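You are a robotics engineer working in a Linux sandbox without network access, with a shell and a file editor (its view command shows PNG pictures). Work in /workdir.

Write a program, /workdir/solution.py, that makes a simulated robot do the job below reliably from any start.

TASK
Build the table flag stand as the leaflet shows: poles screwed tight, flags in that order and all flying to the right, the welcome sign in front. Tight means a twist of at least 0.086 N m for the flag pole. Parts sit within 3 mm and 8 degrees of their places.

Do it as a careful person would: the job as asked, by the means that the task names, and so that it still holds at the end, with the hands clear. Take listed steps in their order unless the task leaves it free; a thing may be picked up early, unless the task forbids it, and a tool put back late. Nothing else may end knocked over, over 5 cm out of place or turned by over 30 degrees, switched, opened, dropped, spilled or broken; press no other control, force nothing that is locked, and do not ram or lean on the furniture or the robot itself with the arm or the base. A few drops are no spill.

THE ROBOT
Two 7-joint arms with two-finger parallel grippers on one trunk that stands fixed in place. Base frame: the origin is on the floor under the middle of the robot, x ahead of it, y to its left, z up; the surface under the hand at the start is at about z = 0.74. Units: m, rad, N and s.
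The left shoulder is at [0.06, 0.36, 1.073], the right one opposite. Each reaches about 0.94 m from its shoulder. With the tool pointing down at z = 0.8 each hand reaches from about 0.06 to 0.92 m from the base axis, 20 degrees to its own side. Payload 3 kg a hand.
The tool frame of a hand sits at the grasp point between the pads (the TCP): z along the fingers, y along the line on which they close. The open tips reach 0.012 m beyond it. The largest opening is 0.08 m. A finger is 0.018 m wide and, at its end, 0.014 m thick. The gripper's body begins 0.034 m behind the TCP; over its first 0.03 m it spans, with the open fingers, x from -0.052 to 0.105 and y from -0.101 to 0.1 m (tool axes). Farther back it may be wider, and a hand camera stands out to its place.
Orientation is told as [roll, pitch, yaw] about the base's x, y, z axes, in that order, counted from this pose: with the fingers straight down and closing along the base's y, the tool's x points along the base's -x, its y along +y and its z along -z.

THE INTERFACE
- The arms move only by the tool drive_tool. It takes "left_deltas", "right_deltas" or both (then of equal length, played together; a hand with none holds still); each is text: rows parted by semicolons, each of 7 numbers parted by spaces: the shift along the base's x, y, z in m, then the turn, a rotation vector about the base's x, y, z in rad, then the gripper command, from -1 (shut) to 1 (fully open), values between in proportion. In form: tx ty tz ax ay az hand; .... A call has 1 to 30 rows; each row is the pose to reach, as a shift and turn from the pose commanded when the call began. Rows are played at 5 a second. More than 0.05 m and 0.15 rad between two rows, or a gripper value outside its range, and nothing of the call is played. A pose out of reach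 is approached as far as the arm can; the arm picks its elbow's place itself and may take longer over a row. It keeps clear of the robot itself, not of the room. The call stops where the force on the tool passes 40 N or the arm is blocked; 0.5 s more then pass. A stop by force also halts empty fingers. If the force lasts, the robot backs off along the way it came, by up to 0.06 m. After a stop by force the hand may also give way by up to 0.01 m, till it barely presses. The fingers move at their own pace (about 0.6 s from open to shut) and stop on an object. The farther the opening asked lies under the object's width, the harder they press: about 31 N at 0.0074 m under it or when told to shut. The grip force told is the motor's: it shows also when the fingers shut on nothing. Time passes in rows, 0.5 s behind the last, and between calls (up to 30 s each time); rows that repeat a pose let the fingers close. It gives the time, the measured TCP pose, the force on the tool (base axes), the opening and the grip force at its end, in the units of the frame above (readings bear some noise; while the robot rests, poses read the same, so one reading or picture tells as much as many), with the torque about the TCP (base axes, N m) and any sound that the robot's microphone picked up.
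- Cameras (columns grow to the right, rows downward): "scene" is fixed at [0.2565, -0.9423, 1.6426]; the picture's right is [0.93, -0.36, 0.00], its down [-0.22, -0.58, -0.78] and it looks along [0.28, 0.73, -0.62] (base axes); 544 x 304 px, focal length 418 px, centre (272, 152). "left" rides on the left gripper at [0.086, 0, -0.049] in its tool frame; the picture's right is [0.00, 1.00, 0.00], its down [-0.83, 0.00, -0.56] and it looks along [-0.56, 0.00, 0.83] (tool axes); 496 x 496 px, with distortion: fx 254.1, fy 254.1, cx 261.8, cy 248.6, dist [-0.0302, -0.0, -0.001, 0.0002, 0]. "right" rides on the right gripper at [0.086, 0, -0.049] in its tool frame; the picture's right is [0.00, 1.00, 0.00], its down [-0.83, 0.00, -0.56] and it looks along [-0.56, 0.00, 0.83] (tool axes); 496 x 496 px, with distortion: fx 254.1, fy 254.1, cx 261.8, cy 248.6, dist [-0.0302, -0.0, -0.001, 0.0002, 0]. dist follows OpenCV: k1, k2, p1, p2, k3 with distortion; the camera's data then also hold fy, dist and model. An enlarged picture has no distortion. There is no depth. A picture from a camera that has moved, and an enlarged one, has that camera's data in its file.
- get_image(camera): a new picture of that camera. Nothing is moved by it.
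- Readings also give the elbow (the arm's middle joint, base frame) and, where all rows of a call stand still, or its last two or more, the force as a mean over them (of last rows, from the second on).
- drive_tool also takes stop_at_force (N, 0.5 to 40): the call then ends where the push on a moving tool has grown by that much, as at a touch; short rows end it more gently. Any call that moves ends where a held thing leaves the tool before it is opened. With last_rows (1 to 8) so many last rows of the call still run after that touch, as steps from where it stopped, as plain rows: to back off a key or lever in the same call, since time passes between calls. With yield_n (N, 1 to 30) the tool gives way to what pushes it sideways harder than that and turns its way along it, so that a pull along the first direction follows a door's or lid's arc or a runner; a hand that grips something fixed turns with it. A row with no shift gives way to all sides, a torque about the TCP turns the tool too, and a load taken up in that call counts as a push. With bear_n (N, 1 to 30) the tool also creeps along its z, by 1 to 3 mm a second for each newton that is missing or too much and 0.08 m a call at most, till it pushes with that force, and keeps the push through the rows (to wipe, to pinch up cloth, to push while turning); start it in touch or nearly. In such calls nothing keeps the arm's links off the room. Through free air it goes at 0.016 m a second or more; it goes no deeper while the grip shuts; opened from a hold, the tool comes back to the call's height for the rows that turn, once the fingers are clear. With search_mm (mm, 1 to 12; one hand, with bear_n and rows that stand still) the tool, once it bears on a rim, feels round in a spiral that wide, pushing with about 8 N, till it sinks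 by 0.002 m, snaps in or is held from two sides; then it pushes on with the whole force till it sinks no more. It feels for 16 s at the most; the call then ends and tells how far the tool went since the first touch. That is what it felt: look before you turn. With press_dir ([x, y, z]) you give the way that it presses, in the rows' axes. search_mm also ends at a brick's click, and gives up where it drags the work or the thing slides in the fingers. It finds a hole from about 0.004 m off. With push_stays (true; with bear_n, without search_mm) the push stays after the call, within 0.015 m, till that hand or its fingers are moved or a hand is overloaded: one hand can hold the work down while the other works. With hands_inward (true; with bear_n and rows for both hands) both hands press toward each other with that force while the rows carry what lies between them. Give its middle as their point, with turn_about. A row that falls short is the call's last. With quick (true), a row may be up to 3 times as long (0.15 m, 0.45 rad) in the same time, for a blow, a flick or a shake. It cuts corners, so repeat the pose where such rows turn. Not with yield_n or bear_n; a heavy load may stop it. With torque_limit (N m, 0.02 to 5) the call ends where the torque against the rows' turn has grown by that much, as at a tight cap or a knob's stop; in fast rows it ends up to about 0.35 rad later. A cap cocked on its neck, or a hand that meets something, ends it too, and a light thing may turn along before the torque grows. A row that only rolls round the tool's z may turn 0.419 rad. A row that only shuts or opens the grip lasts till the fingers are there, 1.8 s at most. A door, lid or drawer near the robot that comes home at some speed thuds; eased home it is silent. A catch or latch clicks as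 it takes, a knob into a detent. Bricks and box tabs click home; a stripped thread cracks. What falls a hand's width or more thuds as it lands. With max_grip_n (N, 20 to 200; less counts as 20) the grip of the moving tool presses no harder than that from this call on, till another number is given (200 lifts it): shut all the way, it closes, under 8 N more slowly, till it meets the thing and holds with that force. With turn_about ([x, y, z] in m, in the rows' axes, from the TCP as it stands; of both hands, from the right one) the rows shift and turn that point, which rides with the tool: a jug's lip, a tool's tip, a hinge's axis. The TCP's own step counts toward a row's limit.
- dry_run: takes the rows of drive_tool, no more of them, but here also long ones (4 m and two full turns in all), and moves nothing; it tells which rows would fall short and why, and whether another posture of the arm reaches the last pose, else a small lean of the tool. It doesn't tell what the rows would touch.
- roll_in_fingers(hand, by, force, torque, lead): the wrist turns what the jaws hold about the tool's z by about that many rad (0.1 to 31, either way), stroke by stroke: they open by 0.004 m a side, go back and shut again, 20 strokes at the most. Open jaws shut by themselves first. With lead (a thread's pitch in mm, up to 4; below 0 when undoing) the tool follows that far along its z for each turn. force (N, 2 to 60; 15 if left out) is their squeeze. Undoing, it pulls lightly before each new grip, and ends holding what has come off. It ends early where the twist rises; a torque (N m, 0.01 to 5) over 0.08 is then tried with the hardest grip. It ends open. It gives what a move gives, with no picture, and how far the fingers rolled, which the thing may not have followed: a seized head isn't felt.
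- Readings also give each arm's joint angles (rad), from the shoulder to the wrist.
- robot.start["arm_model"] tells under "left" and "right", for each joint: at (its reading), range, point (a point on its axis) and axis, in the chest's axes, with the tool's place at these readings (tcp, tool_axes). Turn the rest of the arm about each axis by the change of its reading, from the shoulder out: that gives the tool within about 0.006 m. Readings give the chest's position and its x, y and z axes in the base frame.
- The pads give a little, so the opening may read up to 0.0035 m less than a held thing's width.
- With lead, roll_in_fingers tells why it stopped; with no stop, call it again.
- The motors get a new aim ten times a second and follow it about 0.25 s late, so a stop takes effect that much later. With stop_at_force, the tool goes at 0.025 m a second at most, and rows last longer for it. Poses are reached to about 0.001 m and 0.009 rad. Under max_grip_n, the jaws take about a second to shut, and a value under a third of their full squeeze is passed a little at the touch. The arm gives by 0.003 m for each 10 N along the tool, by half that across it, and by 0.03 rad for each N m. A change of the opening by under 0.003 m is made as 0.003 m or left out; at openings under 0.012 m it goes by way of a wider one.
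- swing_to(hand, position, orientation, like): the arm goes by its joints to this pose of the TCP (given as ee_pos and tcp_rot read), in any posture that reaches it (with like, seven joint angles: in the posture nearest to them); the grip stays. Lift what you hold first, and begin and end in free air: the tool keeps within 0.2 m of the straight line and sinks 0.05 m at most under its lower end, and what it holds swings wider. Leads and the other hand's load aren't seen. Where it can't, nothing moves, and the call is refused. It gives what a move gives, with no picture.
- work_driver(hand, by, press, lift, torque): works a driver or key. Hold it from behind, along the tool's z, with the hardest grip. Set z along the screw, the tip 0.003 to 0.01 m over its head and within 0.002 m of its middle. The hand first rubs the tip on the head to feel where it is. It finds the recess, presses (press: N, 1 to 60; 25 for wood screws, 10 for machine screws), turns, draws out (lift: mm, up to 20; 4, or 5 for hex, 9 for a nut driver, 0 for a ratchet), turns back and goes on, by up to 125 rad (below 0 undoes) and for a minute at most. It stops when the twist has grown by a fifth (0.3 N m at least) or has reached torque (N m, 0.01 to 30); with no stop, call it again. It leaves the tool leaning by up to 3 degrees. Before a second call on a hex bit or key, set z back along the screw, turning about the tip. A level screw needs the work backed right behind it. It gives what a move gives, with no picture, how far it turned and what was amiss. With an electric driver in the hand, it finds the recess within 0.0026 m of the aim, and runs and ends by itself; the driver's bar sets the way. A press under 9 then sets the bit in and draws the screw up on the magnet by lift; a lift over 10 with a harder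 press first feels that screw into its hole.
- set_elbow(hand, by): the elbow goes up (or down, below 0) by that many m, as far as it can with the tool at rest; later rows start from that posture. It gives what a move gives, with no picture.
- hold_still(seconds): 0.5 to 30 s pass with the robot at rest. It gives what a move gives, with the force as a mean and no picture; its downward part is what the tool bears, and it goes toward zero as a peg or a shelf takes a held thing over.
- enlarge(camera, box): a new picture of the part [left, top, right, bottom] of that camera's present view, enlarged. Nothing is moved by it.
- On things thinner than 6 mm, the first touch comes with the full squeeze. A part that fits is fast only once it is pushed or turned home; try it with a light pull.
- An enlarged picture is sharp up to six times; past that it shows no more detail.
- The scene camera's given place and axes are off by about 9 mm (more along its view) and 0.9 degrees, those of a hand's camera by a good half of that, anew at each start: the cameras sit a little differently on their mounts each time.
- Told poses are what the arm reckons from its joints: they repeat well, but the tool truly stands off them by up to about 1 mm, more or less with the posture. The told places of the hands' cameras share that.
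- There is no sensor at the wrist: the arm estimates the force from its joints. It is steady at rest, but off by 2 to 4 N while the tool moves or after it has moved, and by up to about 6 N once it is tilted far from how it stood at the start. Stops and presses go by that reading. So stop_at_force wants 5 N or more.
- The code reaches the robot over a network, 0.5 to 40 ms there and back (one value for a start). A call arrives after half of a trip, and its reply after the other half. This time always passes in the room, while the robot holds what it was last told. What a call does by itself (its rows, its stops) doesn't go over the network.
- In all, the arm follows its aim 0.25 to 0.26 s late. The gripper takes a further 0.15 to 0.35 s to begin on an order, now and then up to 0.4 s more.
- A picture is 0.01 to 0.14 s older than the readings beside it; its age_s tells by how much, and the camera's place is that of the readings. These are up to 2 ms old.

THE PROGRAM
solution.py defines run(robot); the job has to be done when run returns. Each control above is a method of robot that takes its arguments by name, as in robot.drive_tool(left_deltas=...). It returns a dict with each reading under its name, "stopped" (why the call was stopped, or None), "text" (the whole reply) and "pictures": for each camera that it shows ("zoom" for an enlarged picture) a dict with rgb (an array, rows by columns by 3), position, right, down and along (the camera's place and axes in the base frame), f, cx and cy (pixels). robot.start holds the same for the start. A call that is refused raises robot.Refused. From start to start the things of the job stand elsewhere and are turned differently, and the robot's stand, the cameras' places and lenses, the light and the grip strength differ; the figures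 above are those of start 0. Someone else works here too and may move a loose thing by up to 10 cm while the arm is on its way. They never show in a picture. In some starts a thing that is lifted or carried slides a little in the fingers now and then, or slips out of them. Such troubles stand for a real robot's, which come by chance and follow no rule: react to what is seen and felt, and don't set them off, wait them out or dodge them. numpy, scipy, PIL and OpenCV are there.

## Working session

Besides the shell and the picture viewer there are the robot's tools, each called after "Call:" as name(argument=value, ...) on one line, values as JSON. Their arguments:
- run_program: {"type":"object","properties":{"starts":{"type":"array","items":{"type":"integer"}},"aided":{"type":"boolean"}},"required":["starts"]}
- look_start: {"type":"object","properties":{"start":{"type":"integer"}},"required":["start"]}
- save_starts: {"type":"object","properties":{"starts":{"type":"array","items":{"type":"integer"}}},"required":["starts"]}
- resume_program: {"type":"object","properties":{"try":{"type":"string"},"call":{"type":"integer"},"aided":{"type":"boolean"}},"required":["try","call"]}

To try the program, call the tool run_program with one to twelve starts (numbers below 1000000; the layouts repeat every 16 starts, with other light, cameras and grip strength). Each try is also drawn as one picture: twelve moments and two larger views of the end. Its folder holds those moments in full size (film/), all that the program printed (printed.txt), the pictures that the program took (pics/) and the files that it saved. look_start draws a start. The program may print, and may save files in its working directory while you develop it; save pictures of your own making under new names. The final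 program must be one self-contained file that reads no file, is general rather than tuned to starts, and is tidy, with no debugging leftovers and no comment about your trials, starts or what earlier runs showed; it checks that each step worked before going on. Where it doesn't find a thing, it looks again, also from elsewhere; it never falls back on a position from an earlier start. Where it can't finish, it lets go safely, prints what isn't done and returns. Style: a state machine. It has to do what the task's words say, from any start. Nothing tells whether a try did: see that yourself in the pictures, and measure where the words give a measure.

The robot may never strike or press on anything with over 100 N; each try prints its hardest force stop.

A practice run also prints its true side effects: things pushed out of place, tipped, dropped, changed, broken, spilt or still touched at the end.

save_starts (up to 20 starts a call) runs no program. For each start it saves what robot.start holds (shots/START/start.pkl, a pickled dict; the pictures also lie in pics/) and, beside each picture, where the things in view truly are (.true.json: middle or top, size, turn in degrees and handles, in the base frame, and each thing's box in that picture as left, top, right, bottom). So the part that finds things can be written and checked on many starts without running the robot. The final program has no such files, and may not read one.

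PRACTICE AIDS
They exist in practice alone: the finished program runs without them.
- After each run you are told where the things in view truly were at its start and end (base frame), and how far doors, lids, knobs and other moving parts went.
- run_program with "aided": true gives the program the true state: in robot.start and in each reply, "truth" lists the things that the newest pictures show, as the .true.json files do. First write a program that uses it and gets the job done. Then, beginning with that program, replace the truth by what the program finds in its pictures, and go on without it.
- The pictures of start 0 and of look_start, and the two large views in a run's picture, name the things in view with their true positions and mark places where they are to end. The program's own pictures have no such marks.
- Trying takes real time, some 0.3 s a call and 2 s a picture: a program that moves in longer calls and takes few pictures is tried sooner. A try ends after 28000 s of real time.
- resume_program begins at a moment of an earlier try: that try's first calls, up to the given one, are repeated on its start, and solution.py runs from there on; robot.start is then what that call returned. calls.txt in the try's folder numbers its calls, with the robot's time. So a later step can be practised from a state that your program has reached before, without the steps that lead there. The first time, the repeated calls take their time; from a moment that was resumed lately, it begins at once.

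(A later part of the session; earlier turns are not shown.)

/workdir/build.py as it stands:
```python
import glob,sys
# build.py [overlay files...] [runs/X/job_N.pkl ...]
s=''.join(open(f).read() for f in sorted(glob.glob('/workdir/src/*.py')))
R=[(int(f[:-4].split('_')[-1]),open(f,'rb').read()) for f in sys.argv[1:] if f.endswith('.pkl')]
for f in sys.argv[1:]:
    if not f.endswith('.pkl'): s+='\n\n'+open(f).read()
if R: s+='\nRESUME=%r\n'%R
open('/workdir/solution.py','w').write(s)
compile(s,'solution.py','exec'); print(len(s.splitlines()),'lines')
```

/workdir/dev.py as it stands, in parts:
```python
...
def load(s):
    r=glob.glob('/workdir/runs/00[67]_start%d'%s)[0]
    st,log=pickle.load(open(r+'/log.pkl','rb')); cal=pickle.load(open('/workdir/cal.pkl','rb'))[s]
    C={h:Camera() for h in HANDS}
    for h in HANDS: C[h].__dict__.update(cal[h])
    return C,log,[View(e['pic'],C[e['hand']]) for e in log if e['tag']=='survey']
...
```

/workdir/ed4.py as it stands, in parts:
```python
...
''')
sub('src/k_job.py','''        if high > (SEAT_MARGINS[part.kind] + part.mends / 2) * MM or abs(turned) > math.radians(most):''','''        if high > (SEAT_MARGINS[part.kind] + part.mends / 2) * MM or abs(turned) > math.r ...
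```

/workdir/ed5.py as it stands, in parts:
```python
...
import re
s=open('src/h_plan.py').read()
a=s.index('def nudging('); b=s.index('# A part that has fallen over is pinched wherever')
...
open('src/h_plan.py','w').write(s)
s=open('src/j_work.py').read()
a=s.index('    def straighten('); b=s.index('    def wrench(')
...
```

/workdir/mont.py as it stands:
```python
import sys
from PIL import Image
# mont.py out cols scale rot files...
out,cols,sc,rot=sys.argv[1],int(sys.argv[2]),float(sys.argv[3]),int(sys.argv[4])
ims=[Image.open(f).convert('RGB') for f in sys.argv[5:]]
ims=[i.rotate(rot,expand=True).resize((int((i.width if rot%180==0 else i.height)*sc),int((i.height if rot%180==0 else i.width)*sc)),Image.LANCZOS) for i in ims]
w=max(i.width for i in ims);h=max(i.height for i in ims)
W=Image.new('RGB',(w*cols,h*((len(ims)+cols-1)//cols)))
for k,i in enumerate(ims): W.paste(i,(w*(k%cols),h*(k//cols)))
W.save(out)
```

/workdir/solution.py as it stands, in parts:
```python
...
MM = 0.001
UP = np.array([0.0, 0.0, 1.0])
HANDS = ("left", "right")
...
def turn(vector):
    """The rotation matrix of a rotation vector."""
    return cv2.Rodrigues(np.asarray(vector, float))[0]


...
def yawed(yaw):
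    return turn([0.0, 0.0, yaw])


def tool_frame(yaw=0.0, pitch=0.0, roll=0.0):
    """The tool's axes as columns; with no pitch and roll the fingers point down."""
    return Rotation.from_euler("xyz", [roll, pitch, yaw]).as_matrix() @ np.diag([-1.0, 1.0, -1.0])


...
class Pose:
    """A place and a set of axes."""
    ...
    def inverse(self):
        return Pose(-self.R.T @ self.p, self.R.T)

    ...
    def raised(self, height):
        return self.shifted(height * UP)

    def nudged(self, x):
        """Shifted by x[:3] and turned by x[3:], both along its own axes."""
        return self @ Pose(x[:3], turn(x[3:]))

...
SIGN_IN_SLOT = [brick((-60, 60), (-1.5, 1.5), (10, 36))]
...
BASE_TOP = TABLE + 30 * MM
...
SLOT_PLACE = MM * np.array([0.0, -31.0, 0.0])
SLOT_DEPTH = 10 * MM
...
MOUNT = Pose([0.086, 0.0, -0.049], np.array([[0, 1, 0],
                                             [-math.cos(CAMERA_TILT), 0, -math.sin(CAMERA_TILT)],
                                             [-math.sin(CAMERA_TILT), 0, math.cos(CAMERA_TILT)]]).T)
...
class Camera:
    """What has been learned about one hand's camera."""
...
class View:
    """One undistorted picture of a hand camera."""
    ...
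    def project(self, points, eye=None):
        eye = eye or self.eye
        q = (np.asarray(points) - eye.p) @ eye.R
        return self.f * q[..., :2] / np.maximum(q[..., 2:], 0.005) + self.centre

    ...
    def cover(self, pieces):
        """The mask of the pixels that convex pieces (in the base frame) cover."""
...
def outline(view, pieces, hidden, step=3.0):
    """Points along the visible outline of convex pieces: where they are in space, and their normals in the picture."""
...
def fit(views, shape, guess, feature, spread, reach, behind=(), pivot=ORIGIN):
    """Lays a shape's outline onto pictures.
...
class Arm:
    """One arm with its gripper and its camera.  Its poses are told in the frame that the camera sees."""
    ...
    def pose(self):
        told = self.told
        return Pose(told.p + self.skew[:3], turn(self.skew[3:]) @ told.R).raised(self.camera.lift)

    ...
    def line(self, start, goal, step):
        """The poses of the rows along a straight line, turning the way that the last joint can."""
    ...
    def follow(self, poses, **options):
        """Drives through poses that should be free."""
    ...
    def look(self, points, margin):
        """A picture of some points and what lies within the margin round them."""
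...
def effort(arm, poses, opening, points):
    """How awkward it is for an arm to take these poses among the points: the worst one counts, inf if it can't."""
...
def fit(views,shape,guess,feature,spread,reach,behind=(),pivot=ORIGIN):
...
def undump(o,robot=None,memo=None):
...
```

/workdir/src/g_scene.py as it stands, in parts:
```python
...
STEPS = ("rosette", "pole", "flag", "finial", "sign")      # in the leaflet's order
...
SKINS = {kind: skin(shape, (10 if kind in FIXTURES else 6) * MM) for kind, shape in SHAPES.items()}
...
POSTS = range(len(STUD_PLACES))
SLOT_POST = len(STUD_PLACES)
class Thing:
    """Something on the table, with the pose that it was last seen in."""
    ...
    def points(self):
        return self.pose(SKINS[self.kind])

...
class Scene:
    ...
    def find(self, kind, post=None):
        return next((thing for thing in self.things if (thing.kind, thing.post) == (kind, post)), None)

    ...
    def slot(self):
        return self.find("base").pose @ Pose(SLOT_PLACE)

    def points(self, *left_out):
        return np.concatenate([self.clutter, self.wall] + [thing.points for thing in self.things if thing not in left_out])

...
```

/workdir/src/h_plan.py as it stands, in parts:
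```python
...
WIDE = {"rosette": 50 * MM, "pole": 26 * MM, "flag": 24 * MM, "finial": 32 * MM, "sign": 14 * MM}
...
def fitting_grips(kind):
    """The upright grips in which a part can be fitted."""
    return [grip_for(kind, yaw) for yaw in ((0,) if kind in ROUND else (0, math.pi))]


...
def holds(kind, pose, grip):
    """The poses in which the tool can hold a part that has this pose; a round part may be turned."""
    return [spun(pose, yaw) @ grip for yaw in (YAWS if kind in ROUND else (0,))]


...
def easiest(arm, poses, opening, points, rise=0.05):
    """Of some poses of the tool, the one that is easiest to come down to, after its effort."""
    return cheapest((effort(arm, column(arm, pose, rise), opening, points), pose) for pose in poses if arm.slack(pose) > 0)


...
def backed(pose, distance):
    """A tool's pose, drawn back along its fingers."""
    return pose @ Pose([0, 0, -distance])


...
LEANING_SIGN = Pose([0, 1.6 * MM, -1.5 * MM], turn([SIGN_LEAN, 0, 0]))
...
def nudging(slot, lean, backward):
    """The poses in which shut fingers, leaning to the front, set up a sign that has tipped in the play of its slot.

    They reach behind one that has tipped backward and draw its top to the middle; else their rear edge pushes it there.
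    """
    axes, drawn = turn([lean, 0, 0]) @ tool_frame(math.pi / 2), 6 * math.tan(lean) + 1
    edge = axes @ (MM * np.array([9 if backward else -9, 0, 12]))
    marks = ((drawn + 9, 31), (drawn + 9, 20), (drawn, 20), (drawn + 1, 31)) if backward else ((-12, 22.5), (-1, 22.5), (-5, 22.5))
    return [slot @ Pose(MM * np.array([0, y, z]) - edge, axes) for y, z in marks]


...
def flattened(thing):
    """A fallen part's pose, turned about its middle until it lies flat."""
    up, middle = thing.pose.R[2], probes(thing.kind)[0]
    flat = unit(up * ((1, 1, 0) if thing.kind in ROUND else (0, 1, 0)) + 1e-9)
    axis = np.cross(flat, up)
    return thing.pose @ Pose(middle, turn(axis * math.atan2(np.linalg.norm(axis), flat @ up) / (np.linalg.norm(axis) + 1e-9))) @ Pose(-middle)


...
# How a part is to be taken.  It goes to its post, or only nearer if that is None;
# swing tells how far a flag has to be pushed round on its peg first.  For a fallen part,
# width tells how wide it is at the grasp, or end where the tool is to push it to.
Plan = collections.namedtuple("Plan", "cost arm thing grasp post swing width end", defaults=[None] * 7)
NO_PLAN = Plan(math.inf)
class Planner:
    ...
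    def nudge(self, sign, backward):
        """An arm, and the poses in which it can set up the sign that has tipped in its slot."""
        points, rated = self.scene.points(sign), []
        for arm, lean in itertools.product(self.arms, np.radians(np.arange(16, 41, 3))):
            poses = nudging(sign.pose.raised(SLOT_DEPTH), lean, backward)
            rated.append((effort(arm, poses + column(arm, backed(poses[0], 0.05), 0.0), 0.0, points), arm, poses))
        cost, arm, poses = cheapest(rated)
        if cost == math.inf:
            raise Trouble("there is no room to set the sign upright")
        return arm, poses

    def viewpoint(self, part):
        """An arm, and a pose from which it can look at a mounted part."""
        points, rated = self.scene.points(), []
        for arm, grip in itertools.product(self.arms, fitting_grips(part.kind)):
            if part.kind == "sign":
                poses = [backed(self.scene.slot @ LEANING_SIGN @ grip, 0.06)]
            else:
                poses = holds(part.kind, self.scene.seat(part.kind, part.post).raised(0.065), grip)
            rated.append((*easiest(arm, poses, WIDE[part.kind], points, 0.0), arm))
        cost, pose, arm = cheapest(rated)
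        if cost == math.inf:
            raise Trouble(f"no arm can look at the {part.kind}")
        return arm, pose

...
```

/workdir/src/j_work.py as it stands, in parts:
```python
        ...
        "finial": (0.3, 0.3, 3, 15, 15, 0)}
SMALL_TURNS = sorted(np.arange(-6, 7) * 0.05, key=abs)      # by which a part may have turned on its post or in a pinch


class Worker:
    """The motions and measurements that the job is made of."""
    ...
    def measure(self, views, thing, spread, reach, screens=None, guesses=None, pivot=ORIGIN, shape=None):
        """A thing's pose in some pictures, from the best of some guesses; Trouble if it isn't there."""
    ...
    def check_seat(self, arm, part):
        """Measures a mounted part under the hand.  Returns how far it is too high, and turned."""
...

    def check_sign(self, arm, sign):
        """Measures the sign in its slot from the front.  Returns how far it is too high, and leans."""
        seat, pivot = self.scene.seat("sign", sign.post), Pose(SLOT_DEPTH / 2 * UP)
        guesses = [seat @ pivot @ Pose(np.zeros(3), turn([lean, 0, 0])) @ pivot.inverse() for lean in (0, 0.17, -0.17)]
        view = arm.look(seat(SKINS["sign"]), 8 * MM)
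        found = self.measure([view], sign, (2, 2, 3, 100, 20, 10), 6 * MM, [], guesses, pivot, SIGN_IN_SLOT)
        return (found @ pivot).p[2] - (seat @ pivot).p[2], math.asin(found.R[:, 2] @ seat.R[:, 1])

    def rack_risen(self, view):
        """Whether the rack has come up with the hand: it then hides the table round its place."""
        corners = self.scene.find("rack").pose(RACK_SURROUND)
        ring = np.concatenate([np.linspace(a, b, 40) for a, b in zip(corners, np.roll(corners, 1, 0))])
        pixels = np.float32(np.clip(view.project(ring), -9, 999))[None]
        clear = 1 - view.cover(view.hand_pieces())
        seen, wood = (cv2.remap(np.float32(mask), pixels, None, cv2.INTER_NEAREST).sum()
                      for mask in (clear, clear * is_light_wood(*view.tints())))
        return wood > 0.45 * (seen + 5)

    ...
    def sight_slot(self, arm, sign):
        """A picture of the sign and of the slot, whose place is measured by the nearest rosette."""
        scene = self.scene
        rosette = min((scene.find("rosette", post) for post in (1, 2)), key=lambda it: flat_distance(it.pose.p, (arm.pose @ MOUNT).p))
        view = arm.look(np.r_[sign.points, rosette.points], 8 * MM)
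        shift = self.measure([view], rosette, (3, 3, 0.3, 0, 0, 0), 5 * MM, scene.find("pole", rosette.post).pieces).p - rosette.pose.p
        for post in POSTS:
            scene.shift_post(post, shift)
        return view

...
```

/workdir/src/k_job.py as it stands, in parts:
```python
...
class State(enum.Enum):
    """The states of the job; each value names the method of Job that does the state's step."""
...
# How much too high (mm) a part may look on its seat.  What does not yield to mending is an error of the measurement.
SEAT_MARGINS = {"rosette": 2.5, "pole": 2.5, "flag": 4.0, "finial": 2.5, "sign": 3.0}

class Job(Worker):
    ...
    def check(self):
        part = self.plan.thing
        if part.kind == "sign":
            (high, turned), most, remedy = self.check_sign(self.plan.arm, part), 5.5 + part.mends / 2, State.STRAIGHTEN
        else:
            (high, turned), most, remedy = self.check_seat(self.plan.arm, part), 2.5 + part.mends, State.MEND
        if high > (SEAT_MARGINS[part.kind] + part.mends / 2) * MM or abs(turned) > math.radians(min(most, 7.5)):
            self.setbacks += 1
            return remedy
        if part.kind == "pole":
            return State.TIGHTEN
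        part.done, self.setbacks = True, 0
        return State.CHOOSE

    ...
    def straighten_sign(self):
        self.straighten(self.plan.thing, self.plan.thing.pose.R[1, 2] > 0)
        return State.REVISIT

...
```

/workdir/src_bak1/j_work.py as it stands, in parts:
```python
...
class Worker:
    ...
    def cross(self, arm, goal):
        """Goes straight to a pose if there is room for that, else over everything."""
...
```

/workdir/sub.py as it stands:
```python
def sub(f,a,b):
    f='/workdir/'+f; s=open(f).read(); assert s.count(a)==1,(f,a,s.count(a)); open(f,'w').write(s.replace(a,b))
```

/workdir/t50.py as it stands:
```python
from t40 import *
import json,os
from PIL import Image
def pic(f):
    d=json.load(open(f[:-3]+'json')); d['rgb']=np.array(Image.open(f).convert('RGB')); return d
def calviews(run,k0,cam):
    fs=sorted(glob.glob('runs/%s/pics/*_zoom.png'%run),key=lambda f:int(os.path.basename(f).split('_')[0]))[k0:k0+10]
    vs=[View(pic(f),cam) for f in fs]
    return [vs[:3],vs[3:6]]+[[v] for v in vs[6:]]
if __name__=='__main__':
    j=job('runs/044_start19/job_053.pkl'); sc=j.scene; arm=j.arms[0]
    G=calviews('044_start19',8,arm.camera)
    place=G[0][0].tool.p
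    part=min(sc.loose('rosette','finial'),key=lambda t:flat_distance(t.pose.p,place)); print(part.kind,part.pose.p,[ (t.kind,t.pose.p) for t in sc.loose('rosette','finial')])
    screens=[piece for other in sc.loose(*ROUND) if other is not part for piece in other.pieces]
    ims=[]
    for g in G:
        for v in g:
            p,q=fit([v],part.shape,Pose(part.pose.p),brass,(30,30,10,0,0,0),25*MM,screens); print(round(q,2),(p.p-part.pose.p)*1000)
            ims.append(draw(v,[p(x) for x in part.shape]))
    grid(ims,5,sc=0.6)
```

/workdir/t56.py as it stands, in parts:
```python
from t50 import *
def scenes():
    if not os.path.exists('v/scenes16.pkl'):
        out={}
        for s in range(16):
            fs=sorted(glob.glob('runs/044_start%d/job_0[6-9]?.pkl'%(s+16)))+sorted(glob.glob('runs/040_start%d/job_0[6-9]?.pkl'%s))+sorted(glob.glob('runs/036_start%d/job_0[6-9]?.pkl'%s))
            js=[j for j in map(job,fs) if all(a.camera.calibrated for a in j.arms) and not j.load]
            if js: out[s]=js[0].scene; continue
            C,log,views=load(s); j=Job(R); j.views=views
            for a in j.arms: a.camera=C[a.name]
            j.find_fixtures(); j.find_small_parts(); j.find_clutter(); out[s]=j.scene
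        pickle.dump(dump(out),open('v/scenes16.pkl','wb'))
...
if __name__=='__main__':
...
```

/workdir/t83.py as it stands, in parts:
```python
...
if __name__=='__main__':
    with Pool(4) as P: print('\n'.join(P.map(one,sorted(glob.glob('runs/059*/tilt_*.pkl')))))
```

View /workdir/pics/m1.png

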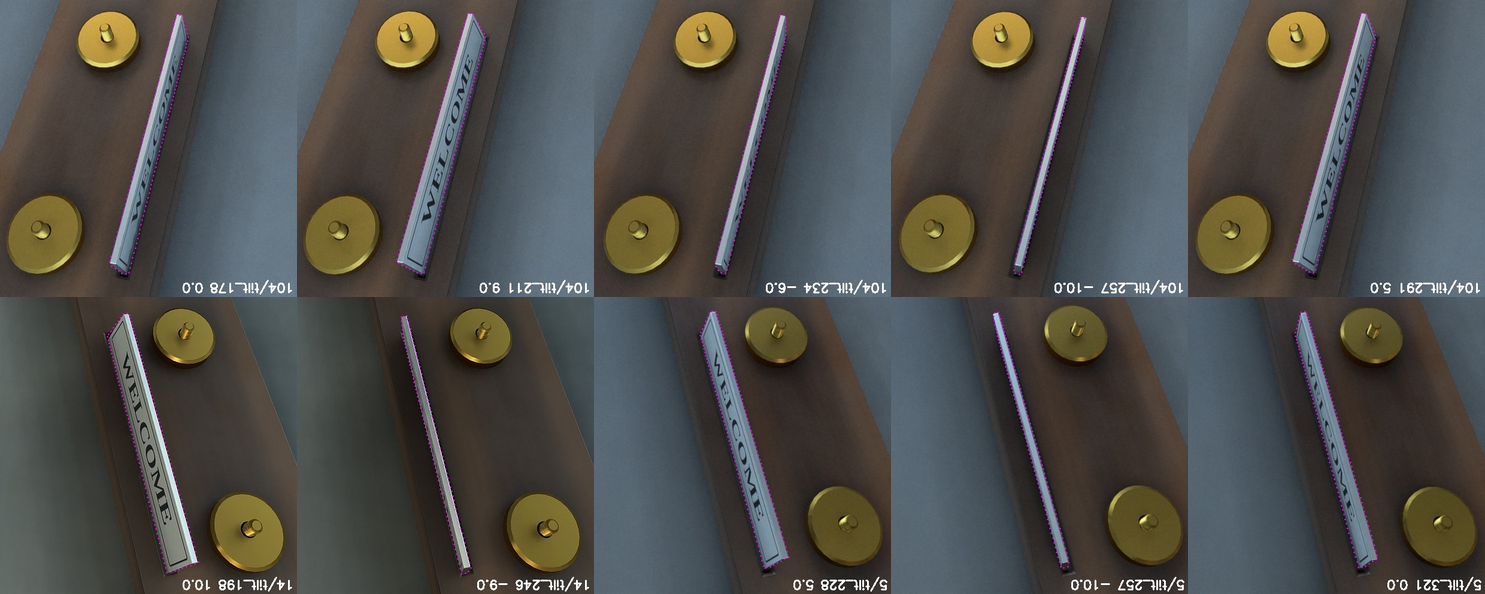

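```bash
cd /workdir && cat > ed6.py <<'EOF'
from sub import sub
sub('src/h_plan.py','''        for arm, grip in itertools.product(self.arms, fitting_grips(part.kind)):
            if part.kind == "sign":
                poses = [backed(self.scene.slot @ LEANING_SIGN @ grip, 0.06)]
            else:
                poses = holds(part.kind, self.scene.seat(part.kind, part.post).raised(0.065), grip)
            rated.append((*easiest(arm, poses, WIDE[part.kind], points, 0.0), arm))
''','''        over = Pose([0, -0.065, 0.245] if part.kind == "sign" else 0.065 * UP)      # the sign's lean shows best nearly edge-on
        for arm, grip in itertools.product(self.arms, fitting_grips(part.kind)):
            poses = holds(part.kind, self.scene.seat(part.kind, part.post) @ over, grip)
            rated.append((*easiest(arm, poses, WIDE[part.kind], points, 0.0), arm))
''')
sub('src/h_plan.py','''tool_frame(math.pi / 2), 6 * math.tan(lean) + 1
''','''tool_frame(math.pi / 2), 6 * math.tan(lean) + 0.5
''')
sub('src/h_plan.py','((-12, 22.5), (-1, 22.5), (-5, 22.5))','((-12, 22.5), (0.6, 22.5), (-4, 22.5))')
sub('src/h_plan.py','''# swing tells how far a flag has to be pushed round on its peg first.  For a fallen part,
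# width tells how wide it is at the grasp, or end where the tool is to push it to.
''','''# swing tells how far a flag has to be pushed round on its peg first, or how far the sign has tipped backward in its slot.
# For a fallen part, width tells how wide it is at the grasp, or end where the tool is to push it to.
''')
s=open('src/j_work.py').read()
a=s.index('    def check_sign('); b=s.index('    def rack_risen(')
s=s[:a]+'''    def check_sign(self, arm, sign):
        """Measures the sign in its slot from above.  Returns how far it is too high, and has tipped backward."""
        pivot = Pose(SLOT_DEPTH / 2 * UP)
        seat = self.scene.seat("sign", sign.post) @ pivot
        guesses = [seat.nudged([0, 0, 0, lean, 0, 0]) @ pivot.inverse() for lean in (0, 0.17, -0.17)]
        view = arm.look(guesses[0](SKINS["sign"]), 8 * MM)
        found = self.measure([view], sign, (2, 2, 3, 100, 20, 10), 6 * MM, [], guesses, pivot, SIGN_IN_SLOT) @ pivot
        return found.p[2] - seat.p[2], math.asin(found.R[:, 2] @ seat.R[:, 1]) - SLOT_GLIMPSE

'''+s[b:]
open('src/j_work.py','w').write(s)
sub('src/j_work.py','''turned on its post or in a pinch
''','''turned on its post or in a pinch
SLOT_GLIMPSE = math.radians(1.6)    # the sign's face shows on down into the slot, and so it seems to lean back by this much
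''')
sub('src/j_work.py','''        """A picture of the sign and of the slot, whose place is measured by the nearest rosette."""''','''        """A picture of the held sign and of the slot, whose place is measured by the nearest rosette."""''')
sub('src/k_job.py','''        if part.kind == "sign":
            (high, turned), most, remedy = self.check_sign(self.plan.arm, part), 5.5 + part.mends / 2, State.STRAIGHTEN
        else:
            (high, turned), most, remedy = self.check_seat(self.plan.arm, part), 2.5 + part.mends, State.MEND
        if high > (SEAT_MARGINS[part.kind] + part.mends / 2) * MM or abs(turned) > math.radians(min(most, 7.5)):
            self.setbacks += 1
            return remedy
''','''        if part.kind == "sign":
            (high, turned), most, remedy = self.check_sign(self.plan.arm, part), 5.5 + part.mends / 2, State.STRAIGHTEN
        else:
            (high, turned), most, remedy = self.check_seat(self.plan.arm, part), 2.5 + part.mends, State.MEND
        if high > (SEAT_MARGINS[part.kind] + part.mends / 2) * MM or abs(turned) > math.radians(min(most, 7.0)):
            self.plan, self.setbacks = self.plan._replace(swing=turned), self.setbacks + 1
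            return remedy
''')
sub('src/k_job.py','self.plan.thing.pose.R[1, 2] > 0','self.plan.swing > 0')
sub('src/k_job.py','"finial": 2.5, "sign": 3.0}','"finial": 2.5, "sign": 4.0}')
EOF
python ed6.py && python build.py && cat > t84.py <<'EOF'
from t56 import *
arms=[Arm(R,h) for h in HANDS]
for s,sc in scenes().items():
    sign=sc.find('sign'); sc.things=[t for t in sc.things if t.kind not in STEPS]+[sign]+[Thing(k,sc.seat(k,p),None,p) for k in STEPS[:4] for p in POSTS]
    sign.post=SLOT_POST; sign.pose=sc.seat('sign',SLOT_POST); P=Planner(sc,arms)
    a,p=P.viewpoint(sign); print(s,a.name,np.round(sc.slot.inverse()((p@MOUNT).p),3).tolist(),'%.1f'%effort(a,[p],0.014,sc.points()),[(x[0].name,round(math.degrees(x[1][0].lean))) for x in (P.nudge(sign,True),P.nudge(sign,False))],P.viewpoint(sc.find('flag',1))[1].p[2].round(3))
w=Worker(R); errs=[]
for f in sorted(glob.glob('runs/059*/tilt_*.pkl')):
    out,seat,tr,sc=undump(pickle.load(open(f,'rb'))); w.scene=sc
    class A: look=staticmethod(lambda p,m: out['edge'])
    h,t=w.check_sign(A,sc.find('sign',SLOT_POST)); errs.append((tr[0]*np.sign(tr[2]),round(math.degrees(t),1)))
print([(float(a),b) for a,b in sorted(errs)])
EOF
python t84.py; grep -n "def straighten(" -A14 src/j_work.py; grep -n "def find" -A6 src/g_scene.py; python -m pyflakes solution.py 2>/dev/null | head; awk 'length>140' solution.py | wc -l
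```

```text
2787 lines
0 right [0.086, -0.065, 0.319] 0.0 [('right', 37), ('right', 19)] 1.006
1 right [0.086, -0.065, 0.319] 0.0 [('right', 40), ('left', 25)] 1.006
2 right [0.086, -0.065, 0.319] 0.0 [('right', 34), ('left', 25)] 1.006
3 right [0.086, -0.065, 0.319] 0.0 [('right', 34), ('left', 25)] 1.006
4 left [-0.086, -0.065, 0.319] 0.0 [('left', 28), ('left', 25)] 1.006
5 right [0.086, -0.065, 0.319] 0.0 [('right', 31), ('left', 19)] 1.006
6 left [-0.086, -0.065, 0.319] 0.0 [('right', 40), ('left', 25)] 1.006
7 left [-0.086, -0.065, 0.319] 0.0 [('right', 40), ('left', 25)] 1.006
8 right [0.086, -0.065, 0.319] 0.0 [('right', 34), ('left', 25)] 1.006
9 right [0.086, -0.065, 0.319] 0.0 [('right', 40), ('left', 25)] 1.006
10 left [0.086, -0.065, 0.319] 0.0 [('left', 40), ('left', 37)] 1.006
11 right [0.086, -0.065, 0.319] 0.0 [('right', 34), ('left', 25)] 1.006
12 left [0.086, -0.065, 0.319] 0.0 [('left', 40), ('left', 37)] 1.006
13 left [-0.086, -0.065, 0.319] 0.0 [('right', 40), ('left', 25)] 1.006
14 left [-0.086, -0.065, 0.319] 0.1 [('right', 37), ('right', 28)] 1.006
15 left [-0.086, -0.065, 0.319] 0.0 [('left', 34), ('right', 25)] 1.006
[(-10.0, -10.8), (-10.0, -10.8), (-10.0, -10.6), (-10.0, -10.6), (-10.0, -10.6), (-10.0, -10.6), (-10.0, -10.5), (-10.0, -10.5), (-10.0, -10.4), (-10.0, -10.3), (-10.0, -10.0), (-10.0, -10.0), (-10.0, -9.9), (-10.0, -9.8), (-10.0, -9.7), (-9.0, -10.0), (-9.0, -9.9), (-6.0, -6.1), (0.0, -0.3), (0.0, -0.2), (0.0, -0.1), (-0.0, 0.0), (-0.0, 0.2), (-0.0, 0.2), (0.0, 0.4), (-0.0, 0.4), (0.0, 0.4), (0.0, 0.4), (0.0, 0.5), (0.0, 1.0), (3.0, 3.5), (4.0, 3.3), (4.0, 4.2), (4.0, 4.3), (5.0, 4.4), (5.0, 5.6), (5.0, 5.9), (7.0, 6.9), (7.0, 7.0), (7.0, 7.1), (9.0, 8.3), (10.0, 11.5), (10.0, 11.6)]
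557:    def straighten(self, sign, backward):
558-        """Sets the sign upright; each further attempt goes a little farther against the way that it has tipped."""
559-        if sign.mends:
560-            sign.pose = sign.pose @ Pose([0, -1.2 * MM if backward else 1.2 * MM, 0])
561-        sign.mends += 1
562-        arm, poses = self.planner.nudge(sign, backward)
563-        arm.asked = 0.0
564-        self.travel(arm, backed(poses[0], 0.05))
565-        arm.move(poses[0], 8 * MM)
566-        arm.settle(poses[0])
567-        arm.follow([row for start, end in itertools.pairwise(poses) for row in arm.line(start, end, 1.5 * MM) + [end] * 3], stop_at_force=14)
568-        arm.move(backed(arm.pose, 0.05), 8 * MM)
569-
570-    def wrench(self, pole):
571-        """Tightens a pole by its thick shaft, where the fingers have twice the lever, until they slip."""
81:    def find(self, kind, post=None):
82-        return next((thing for thing in self.things if (thing.kind, thing.post) == (kind, post)), None)
83-
84-    def loose(self, *kinds):
85-        return [thing for thing in self.things if thing.kind in kinds and thing.post is None]
86-
87-    def at_hand(self, *kinds):
2
```

```bash
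cd /workdir && awk 'length>134 {print FILENAME":"FNR": "$0}' src/*.py
```

```text
src/h_plan.py:122:                 + [((x, 0, z), through, 1.4) for x, z in ((30, 8), (55, 8), (30, 48), (55, 48), *itertools.product((77, 86), (8, 28, 48)))])
src/h_plan.py:181:     return thing.pose @ Pose(middle, turn(axis * math.atan2(np.linalg.norm(axis), flat @ up) / (np.linalg.norm(axis) + 1e-9))) @ Pose(-middle)
src/h_plan.py:258:         """A way to a pose on which a held part, which could fall, stays as low as the things near it allow; None if it has no room."""
src/h_plan.py:455:             poses = [pose for pose in poses if (own := (pose @ grip.inverse())(SKINS[thing.kind]))[:, 0].min() > self.scene.front + 0.04
src/h_plan.py:521:         for arm, side, (yaw, pitch) in itertools.product(self.arms, np.radians(np.arange(-130, 131, 10)), ((0, -1.1), (math.pi, 1.35))):
src/j_work.py:131:             found = self.measure([view], flag, (6, 6, 0.2, 0, 0, 60), 8 * MM, screens, [spun(flag.pose, angle) for angle in SMALL_TURNS])
src/j_work.py:523:         shift = self.measure([view], rosette, (3, 3, 0.3, 0, 0, 0), 5 * MM, scene.find("pole", rosette.post).pieces).p - rosette.pose.p
src/j_work.py:567:         arm.follow([row for start, end in itertools.pairwise(poses) for row in arm.line(start, end, 1.5 * MM) + [end] * 3], stop_at_force=14)
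```

```bash
cd /workdir && cat > ed7.py <<'EOF'
from sub import sub
sub('src/h_plan.py','''                + [((x, 0, z), through, 1.4) for x, z in ((30, 8), (55, 8), (30, 48), (55, 48), *itertools.product((77, 86), (8, 28, 48)))])''',
'''                + [((x, 0, z), through, 1.4) for x, z in ((30, 8), (55, 8), (30, 48), (55, 48))]
                + [((x, 0, z), through, 1.4) for x in (77, 86) for z in (8, 28, 48)])''')
sub('src/h_plan.py','''    axis = np.cross(flat, up)
    return thing.pose @ Pose(middle, turn(axis * math.atan2(np.linalg.norm(axis), flat @ up) / (np.linalg.norm(axis) + 1e-9))) @ Pose(-middle)''',
'''    axis = np.cross(flat, up)
    sine = np.linalg.norm(axis)
    return thing.pose @ Pose(middle, turn(axis * math.atan2(sine, flat @ up) / (sine + 1e-9))) @ Pose(-middle)''')
sub('src/h_plan.py','np.radians(np.arange(16, 41, 3))','np.radians(np.arange(19, 38, 3))')
sub('src/j_work.py','''        arm.follow([row for start, end in itertools.pairwise(poses) for row in arm.line(start, end, 1.5 * MM) + [end] * 3], stop_at_force=14)
''','''        way = [row for start, end in itertools.pairwise(poses) for row in arm.line(start, end, 1.5 * MM) + [end] * 3]
        arm.follow(way, stop_at_force=14)
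''')
EOF
python ed7.py && python build.py && python t84.py | head -16 | cut -c1-100 && cp solution.py sol_060.py && rm -rf src_bak11 && cp -r src src_bak11 && grep -nE "pickle|open\(|print\(" solution.py
```

```text
2790 lines
0 right [0.086, -0.065, 0.319] 0.0 [('right', 37), ('right', 19)] 1.006
1 right [0.086, -0.065, 0.319] 0.0 [('right', 37), ('left', 25)] 1.006
2 right [0.086, -0.065, 0.319] 0.0 [('right', 34), ('left', 25)] 1.006
3 right [0.086, -0.065, 0.319] 0.0 [('right', 34), ('left', 25)] 1.006
4 left [-0.086, -0.065, 0.319] 0.0 [('left', 28), ('left', 25)] 1.006
5 right [0.086, -0.065, 0.319] 0.0 [('right', 31), ('left', 19)] 1.006
6 left [-0.086, -0.065, 0.319] 0.0 [('right', 37), ('left', 25)] 1.006
7 left [-0.086, -0.065, 0.319] 0.0 [('right', 37), ('left', 25)] 1.006
8 right [0.086, -0.065, 0.319] 0.0 [('right', 34), ('left', 25)] 1.006
9 right [0.086, -0.065, 0.319] 0.0 [('right', 37), ('left', 25)] 1.006
10 left [0.086, -0.065, 0.319] 0.0 [('left', 37), ('left', 37)] 1.006
11 right [0.086, -0.065, 0.319] 0.0 [('right', 34), ('left', 25)] 1.006
12 left [0.086, -0.065, 0.319] 0.0 [('left', 37), ('left', 37)] 1.006
13 left [-0.086, -0.065, 0.319] 0.0 [('right', 37), ('left', 25)] 1.006
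14 left [-0.086, -0.065, 0.319] 0.1 [('right', 37), ('right', 28)] 1.006
15 left [-0.086, -0.065, 0.319] 0.0 [('left', 34), ('right', 25)] 1.006
2484:            print(f"{self.state.name}: {trouble}")
2671:                print(f"FINISH: {trouble}")
2674:        print("Not done: " + ", ".join(undone) if undone else "The flag stand is built.")
```

Call:
run_program(starts=[108,109,110,111])

```text
start 108: the program ran to its end; ended at 1845 s after 770 calls; force stops 0; side effects: none; picture: runs/060_start108/film.png
truly, at the start (base frame, m): weighted flag base middle [0.491, 0.196, 0.764], turned 67.0 degrees; rosette middle [0.521, 0.441, 0.744], turned 65.0 degrees; table flag middle [0.819, -0.099, 0.784], turned -89.0 degrees; ball finial middle [0.681, 0.286, 0.755], turned -149.0 degrees; rosette middle [0.658, 0.112, 0.744], turned 22.0 degrees; table flag middle [0.779, -0.099, 0.784], turned -89.0 degrees; rosette middle [0.462, -0.051, 0.744], turned 81.0 degrees; table flag middle [0.739, -0.099, 0.784], turned -89.0 degrees; ball finial middle [0.761, 0.073, 0.755], turned 139.0 degrees; rosette middle [0.734, 0.28, 0.744], turned -85.0 degrees; table flag middle [0.699, -0.1, 0.784], turned -89.0 degrees; ball finial middle [0.503, -0.168, 0.755], turned -25.0 degrees; welcome sign middle [0.654, -0.106, 0.764], turned -89.0 degrees; flag pole middle [0.684, 0.479, 0.839], turned 87.0 degrees; flag pole middle [0.754, 0.476, 0.839], turned 87.0 degrees; flag pole middle [0.681, 0.409, 0.839], turned 87.0 degrees
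truly, at the end (base frame, m): weighted flag base middle [0.491, 0.196, 0.764], turned 67.0 degrees; rosette middle [0.426, 0.061, 0.774], turned 42.0 degrees; table flag middle [0.441, 0.097, 0.921], turned 67.0 degrees; ball finial middle [0.464, 0.153, 0.967], turned -115.0 degrees; rosette middle [0.502, 0.246, 0.774], turned 13.0 degrees; table flag middle [0.479, 0.189, 0.921], turned 67.0 degrees; ball finial middle [0.503, 0.245, 0.967], turned 155.0 degrees; rosette middle [0.541, 0.338, 0.774], turned 180.0 degrees; table flag middle [0.518, 0.281, 0.921], turned 68.0 degrees; ball finial middle [0.426, 0.06, 0.967], turned 128.0 degrees; rosette middle [0.464, 0.153, 0.774], turned -90.0 degrees; table flag middle [0.557, 0.374, 0.921], turned 67.0 degrees; ball finial middle [0.542, 0.337, 0.967], turned -65.0 degrees; welcome sign middle [0.518, 0.184, 0.778], turned 67.0 degrees; flag pole middle [0.541, 0.337, 0.871], turned 82.0 degrees; flag pole middle [0.425, 0.06, 0.871], turned 35.0 degrees
TAKE: the fingers missed the rosette
TAKE: the part has slipped out of the left hand
FIT: the finial has shifted in the fingers
The flag stand is built.

start 109: the program ran to its end; ended at 1633 s after 690 calls; force stops 0; side effects: none; picture: runs/060_start109/film.png
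truly, at the start (base frame, m): weighted flag base middle [0.618, 0.259, 0.764], turned -93.0 degrees; rosette middle [0.725, 0.423, 0.744], turned 137.0 degrees; table flag middle [0.818, -0.022, 0.784], turned -93.0 degrees; ball finial middle [0.822, -0.178, 0.755], turned -148.0 degrees; rosette middle [0.866, 0.373, 0.744], turned -171.0 degrees; table flag middle [0.779, -0.02, 0.784], turned -93.0 degrees; ball finial middle [0.75, 0.095, 0.755], turned -85.0 degrees; rosette middle [0.746, 0.147, 0.744], turned -1.0 degrees; table flag middle [0.739, -0.018, 0.784], turned -93.0 degrees; ball finial middle [0.877, 0.224, 0.755], turned 119.0 degrees; rosette middle [0.78, 0.283, 0.744], turned -136.0 degrees; table flag middle [0.699, -0.017, 0.784], turned -93.0 degrees; ball finial middle [0.535, 0.083, 0.755], turned -11.0 degrees; welcome sign middle [0.653, -0.02, 0.764], turned -93.0 degrees; flag pole middle [0.564, 0.603, 0.839], turned 101.0 degrees; flag pole middle [0.633, 0.616, 0.839], turned 101.0 degrees
truly, at the end (base frame, m): weighted flag base middle [0.619, 0.259, 0.764], turned -93.0 degrees; rosette middle [0.631, 0.308, 0.774], turned 110.0 degrees; table flag middle [0.634, 0.368, 0.921], turned -92.0 degrees; ball finial middle [0.618, 0.109, 0.967], turned -78.0 degrees; rosette middle [0.637, 0.408, 0.774], turned -40.0 degrees; table flag middle [0.628, 0.268, 0.921], turned -93.0 degrees; ball finial middle [0.63, 0.308, 0.967], turned -30.0 degrees; rosette middle [0.619, 0.108, 0.774], turned -19.0 degrees; table flag middle [0.622, 0.168, 0.921], turned -94.0 degrees; ball finial middle [0.625, 0.208, 0.967], turned 115.0 degrees; rosette middle [0.625, 0.208, 0.774], turned -140.0 degrees; table flag middle [0.616,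 0.069, 0.921], turned -94.0 degrees; ball finial middle [0.636, 0.408, 0.967], turned -58.0 degrees; welcome sign middle [0.59, 0.26, 0.778], turned -93.0 degrees; flag pole middle [0.619, 0.108, 0.871], turned 54.0 degrees; flag pole middle [0.636, 0.408, 0.871], turned 56.0 degrees
The flag stand is built.

start 110: the program ran to its end; ended at 1670 s after 698 calls; force stops 0; side effects: none; picture: runs/060_start110/film.png
truly, at the start (base frame, m): weighted flag base middle [0.517, 0.092, 0.764], turned -21.0 degrees; rosette middle [0.518, 0.276, 0.744], turned 73.0 degrees; table flag middle [0.773, -0.125, 0.784], turned -91.0 degrees; ball finial middle [0.592, -0.24, 0.755], turned 111.0 degrees; rosette middle [0.711, 0.282, 0.744], turned 53.0 degrees; table flag middle [0.733, -0.125, 0.784], turned -91.0 degrees; ball finial middle [0.752, -0.002, 0.755], turned 6.0 degrees; rosette middle [0.639, 0.281, 0.744], turned 38.0 degrees; table flag middle [0.693, -0.124, 0.784], turned -91.0 degrees; ball finial middle [0.741, 0.083, 0.755], turned -93.0 degrees; rosette middle [0.802, 0.161, 0.744], turned 115.0 degrees; table flag middle [0.653, -0.124, 0.784], turned -91.0 degrees; ball finial middle [0.544, -0.121, 0.755], turned -33.0 degrees; welcome sign middle [0.608, -0.129, 0.764], turned -91.0 degrees; flag pole middle [0.625, 0.472, 0.839], turned 100.0 degrees; flag pole middle [0.694, 0.484, 0.839], turned 100.0 degrees
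truly, at the end (base frame, m): weighted flag base middle [0.516, 0.093, 0.764], turned -21.0 degrees; rosette middle [0.566, 0.083, 0.774], turned 90.0 degrees; table flag middle [0.416, 0.141, 0.921], turned -22.0 degrees; rosette middle [0.379, 0.156, 0.774], turned 32.0 degrees; table flag middle [0.509, 0.104, 0.921], turned -22.0 degrees; ball finial middle [0.472, 0.119, 0.967], turned 11.0 degrees; rosette middle [0.472, 0.12, 0.774], turned -88.0 degrees; ball finial middle [0.379, 0.156, 0.967], turned -23.0 degrees; rosette middle [0.659, 0.047, 0.774], turned 46.0 degrees; welcome sign middle [0.505, 0.066, 0.778], turned -21.0 degrees; flag pole middle [0.659, 0.046, 0.871], turned 53.0 degrees; flag pole middle [0.566, 0.083, 0.871], turned 111.0 degrees; flag pole middle [0.472, 0.119, 0.871], turned 51.0 degrees; flag pole middle [0.379, 0.155, 0.871], turned 78.0 degrees
FIT: the part has slipped out of the right hand
The flag stand is built.

start 111: the program ran to its end; ended at 1665 s after 681 calls; force stops 0; side effects: none; picture: runs/060_start111/film.png
truly, at the start (base frame, m): weighted flag base middle [0.565, -0.05, 0.764], turned -90.0 degrees; rosette middle [0.461, 0.185, 0.744], turned 135.0 degrees; table flag middle [0.822, -0.296, 0.784], turned -87.0 degrees; ball finial middle [0.648, 0.051, 0.755], turned 39.0 degrees; rosette middle [0.435, -0.058, 0.744], turned -156.0 degrees; table flag middle [0.782, -0.298, 0.784], turned -87.0 degrees; ball finial middle [0.659, -0.445, 0.755], turned 19.0 degrees; rosette middle [0.679, 0.103, 0.744], turned 169.0 degrees; table flag middle [0.742, -0.3, 0.784], turned -87.0 degrees; ball finial middle [0.409, -0.229, 0.755], turned 109.0 degrees; rosette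 middle [0.678, -0.111, 0.744], turned -81.0 degrees; table flag middle [0.702, -0.302, 0.784], turned -87.0 degrees; ball finial middle [0.653, -0.063, 0.755], turned -80.0 degrees; welcome sign middle [0.657, -0.31, 0.764], turned -87.0 degrees; flag pole middle [0.617, 0.293, 0.839], turned 94.0 degrees; flag pole middle [0.687, 0.299, 0.839], turned 94.0 degrees
truly, at the end (base frame, m): weighted flag base middle [0.564, -0.049, 0.764], turned -90.0 degrees; rosette middle [0.572, 0.001, 0.774], turned 142.0 degrees; table flag middle [0.572, 0.062, 0.921], turned -90.0 degrees; ball finial middle [0.572, 0.101, 0.967], turned -32.0 degrees; rosette middle [0.573, -0.199, 0.774], turned -67.0 degrees; table flag middle [0.572, -0.038, 0.921], turned -90.0 degrees; ball finial middle [0.573, -0.098, 0.967], turned 31.0 degrees; rosette middle [0.572, 0.102, 0.774], turned 154.0 degrees; table flag middle [0.572, -0.138, 0.921], turned -91.0 degrees; ball finial middle [0.573, -0.198, 0.967], turned 142.0 degrees; rosette middle [0.572, -0.099, 0.774], turned 172.0 degrees; table flag middle [0.571, -0.238, 0.921], turned -92.0 degrees; ball finial middle [0.572, 0.0, 0.967], turned 13.0 degrees; welcome sign middle [0.535, -0.049, 0.778], turned -90.0 degrees; flag pole middle [0.573, -0.199, 0.871], turned 19.0 degrees; flag pole middle [0.573, -0.099, 0.871], turned 112.0 degrees
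The flag stand is built.
```

```bash
cd /workdir; uptime; nproc; cat > t85.py <<'EOF'
# lean of the sign, measured from the last zoom pictures of plain runs
from t50 import *
import sys,re
for run in sys.argv[1:]:
    calls=open(run+'/calls.txt').read().split('\n')
    fs=sorted(glob.glob(run+'/pics/*_zoom.png'),key=lambda f:int(os.path.basename(f).split('_')[0]))[-14:]
    high=[f for f in fs if abs(json.load(open(f[:-3]+'json'))['position'][2]-1.089)<0.006]
    print(run,[os.path.basename(f) for f in high])
EOF
python t85.py runs/060_start1{08,09,10,11}; tail -n 45 runs/060_start109/calls.txt | cut -c1-90
```

```text
 09:27:29 up 21:17,  0 users,  load average: 0.41, 0.22, 0.21
2
runs/060_start108 ['806_zoom.png']
runs/060_start109 ['728_zoom.png']
runs/060_start110 ['730_zoom.png']
runs/060_start111 ['706_zoom.png']
646 1551.9 s drive_tool
647 1554.7 s swing_to
648 1556.0 s drive_tool
649 1559.0 s swing_to
650 1562.1 s drive_tool
651 1562.1 s enlarge
652 1563.9 s drive_tool
653 1565.6 s drive_tool
654 1567.5 s drive_tool
655 1568.9 s drive_tool
656 1571.9 s drive_tool
657 1574.3 s swing_to
658 1581.1 s drive_tool
659 1583.0 s drive_tool
660 1583.0 s enlarge
661 1584.0 s drive_tool
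662 1585.3 s drive_tool
663 1587.1 s drive_tool
664 1587.1 s enlarge
665 1589.1 s drive_tool
666 1594.0 s drive_tool
667 1595.5 s drive_tool
668 1597.8 s drive_tool
669 1601.7 s drive_tool
670 1601.7 s enlarge
671 1603.3 s drive_tool
672 1606.0 s swing_to
673 1607.7 s drive_tool
674 1607.7 s enlarge
675 1610.7 s drive_tool
676 1610.7 s enlarge
677 1614.0 s drive_tool
678 1614.0 s enlarge
679 1617.0 s drive_tool
680 1617.0 s enlarge
681 1620.4 s drive_tool
682 1620.5 s enlarge
683 1623.4 s drive_tool
684 1623.4 s enlarge
685 1626.7 s drive_tool
686 1626.7 s enlarge
687 1629.7 s drive_tool
688 1629.7 s enlarge
689 1631.1 s drive_tool
690 1633.5 s swing_to
```

```bash
cd /workdir && cat > t85.py <<'EOF'
# lean of the sign, measured from the zoom pictures of plain runs; usage: run:x,y,yaw of the base
from t50 import *
import sys
outs=[]
for a in sys.argv[1:]:
    run,b=a.split(':'); x,y,yaw=map(float,b.split(',')); run='runs/'+run
    seat=Pose([x,y,BASE_TOP],yawed(math.radians(yaw)))@Pose(SLOT_PLACE-SLOT_DEPTH/2*UP); pivot=Pose(SLOT_DEPTH/2*UP)
    fs=sorted(glob.glob(run+'/pics/*_zoom.png'),key=lambda f:int(os.path.basename(f).split('_')[0]))[-30:]
    for f in fs:
        c=seat.inverse()(np.array(json.load(open(f[:-3]+'json'))['position']))
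        if np.abs(np.abs(c)-(0.086,0.065,0.324)).max()>0.008: continue
        v=View(pic(f),Camera(),0.014)
        p,q=max((fit([v],SIGN_IN_SLOT,seat.nudged([0,0,0,l,0,0])@pivot.inverse(),steel,(8,8,3,100,20,20),14*MM,[],pivot) for l in (0,.17,-.17)),key=lambda x:x[1])
        lean=math.degrees(math.asin(p.R[:,2]@seat.R[:,1]))-1.6; print(f,'lean %.1f q%.2f'%(lean,q))
        im=v.rgb[...,::-1].copy(); P,_=outline(v,[p(x) for x in SIGN_IN_SLOT],v.cover([]),7.0)
        for u in v.project(P): cv2.circle(im,tuple(np.round(u).astype(int)),1,(255,0,255),-1)
        cv2.putText(im,'%s %.1f'%(run[-3:],lean),(5,22),0,0.8,(255,255,255),2); outs.append('pics/lean_%d.jpg'%len(outs)); cv2.imwrite(outs[-1],im)
os.system('python mont.py pics/m1.png 4 0.7 0 '+' '.join(outs))
EOF
python t85.py 060_start108:0.491,0.196,67 060_start109:0.619,0.259,-93 060_start110:0.516,0.093,-21 060_start111:0.564,-0.049,-90; cmp solution.py sol_060.py
```

```text
runs/060_start108/pics/806_zoom.png lean -14.0 q0.99
runs/060_start109/pics/728_zoom.png lean 1.0 q0.97
runs/060_start110/pics/730_zoom.png lean 6.7 q0.95
runs/060_start111/pics/706_zoom.png lean 4.4 q0.99
```

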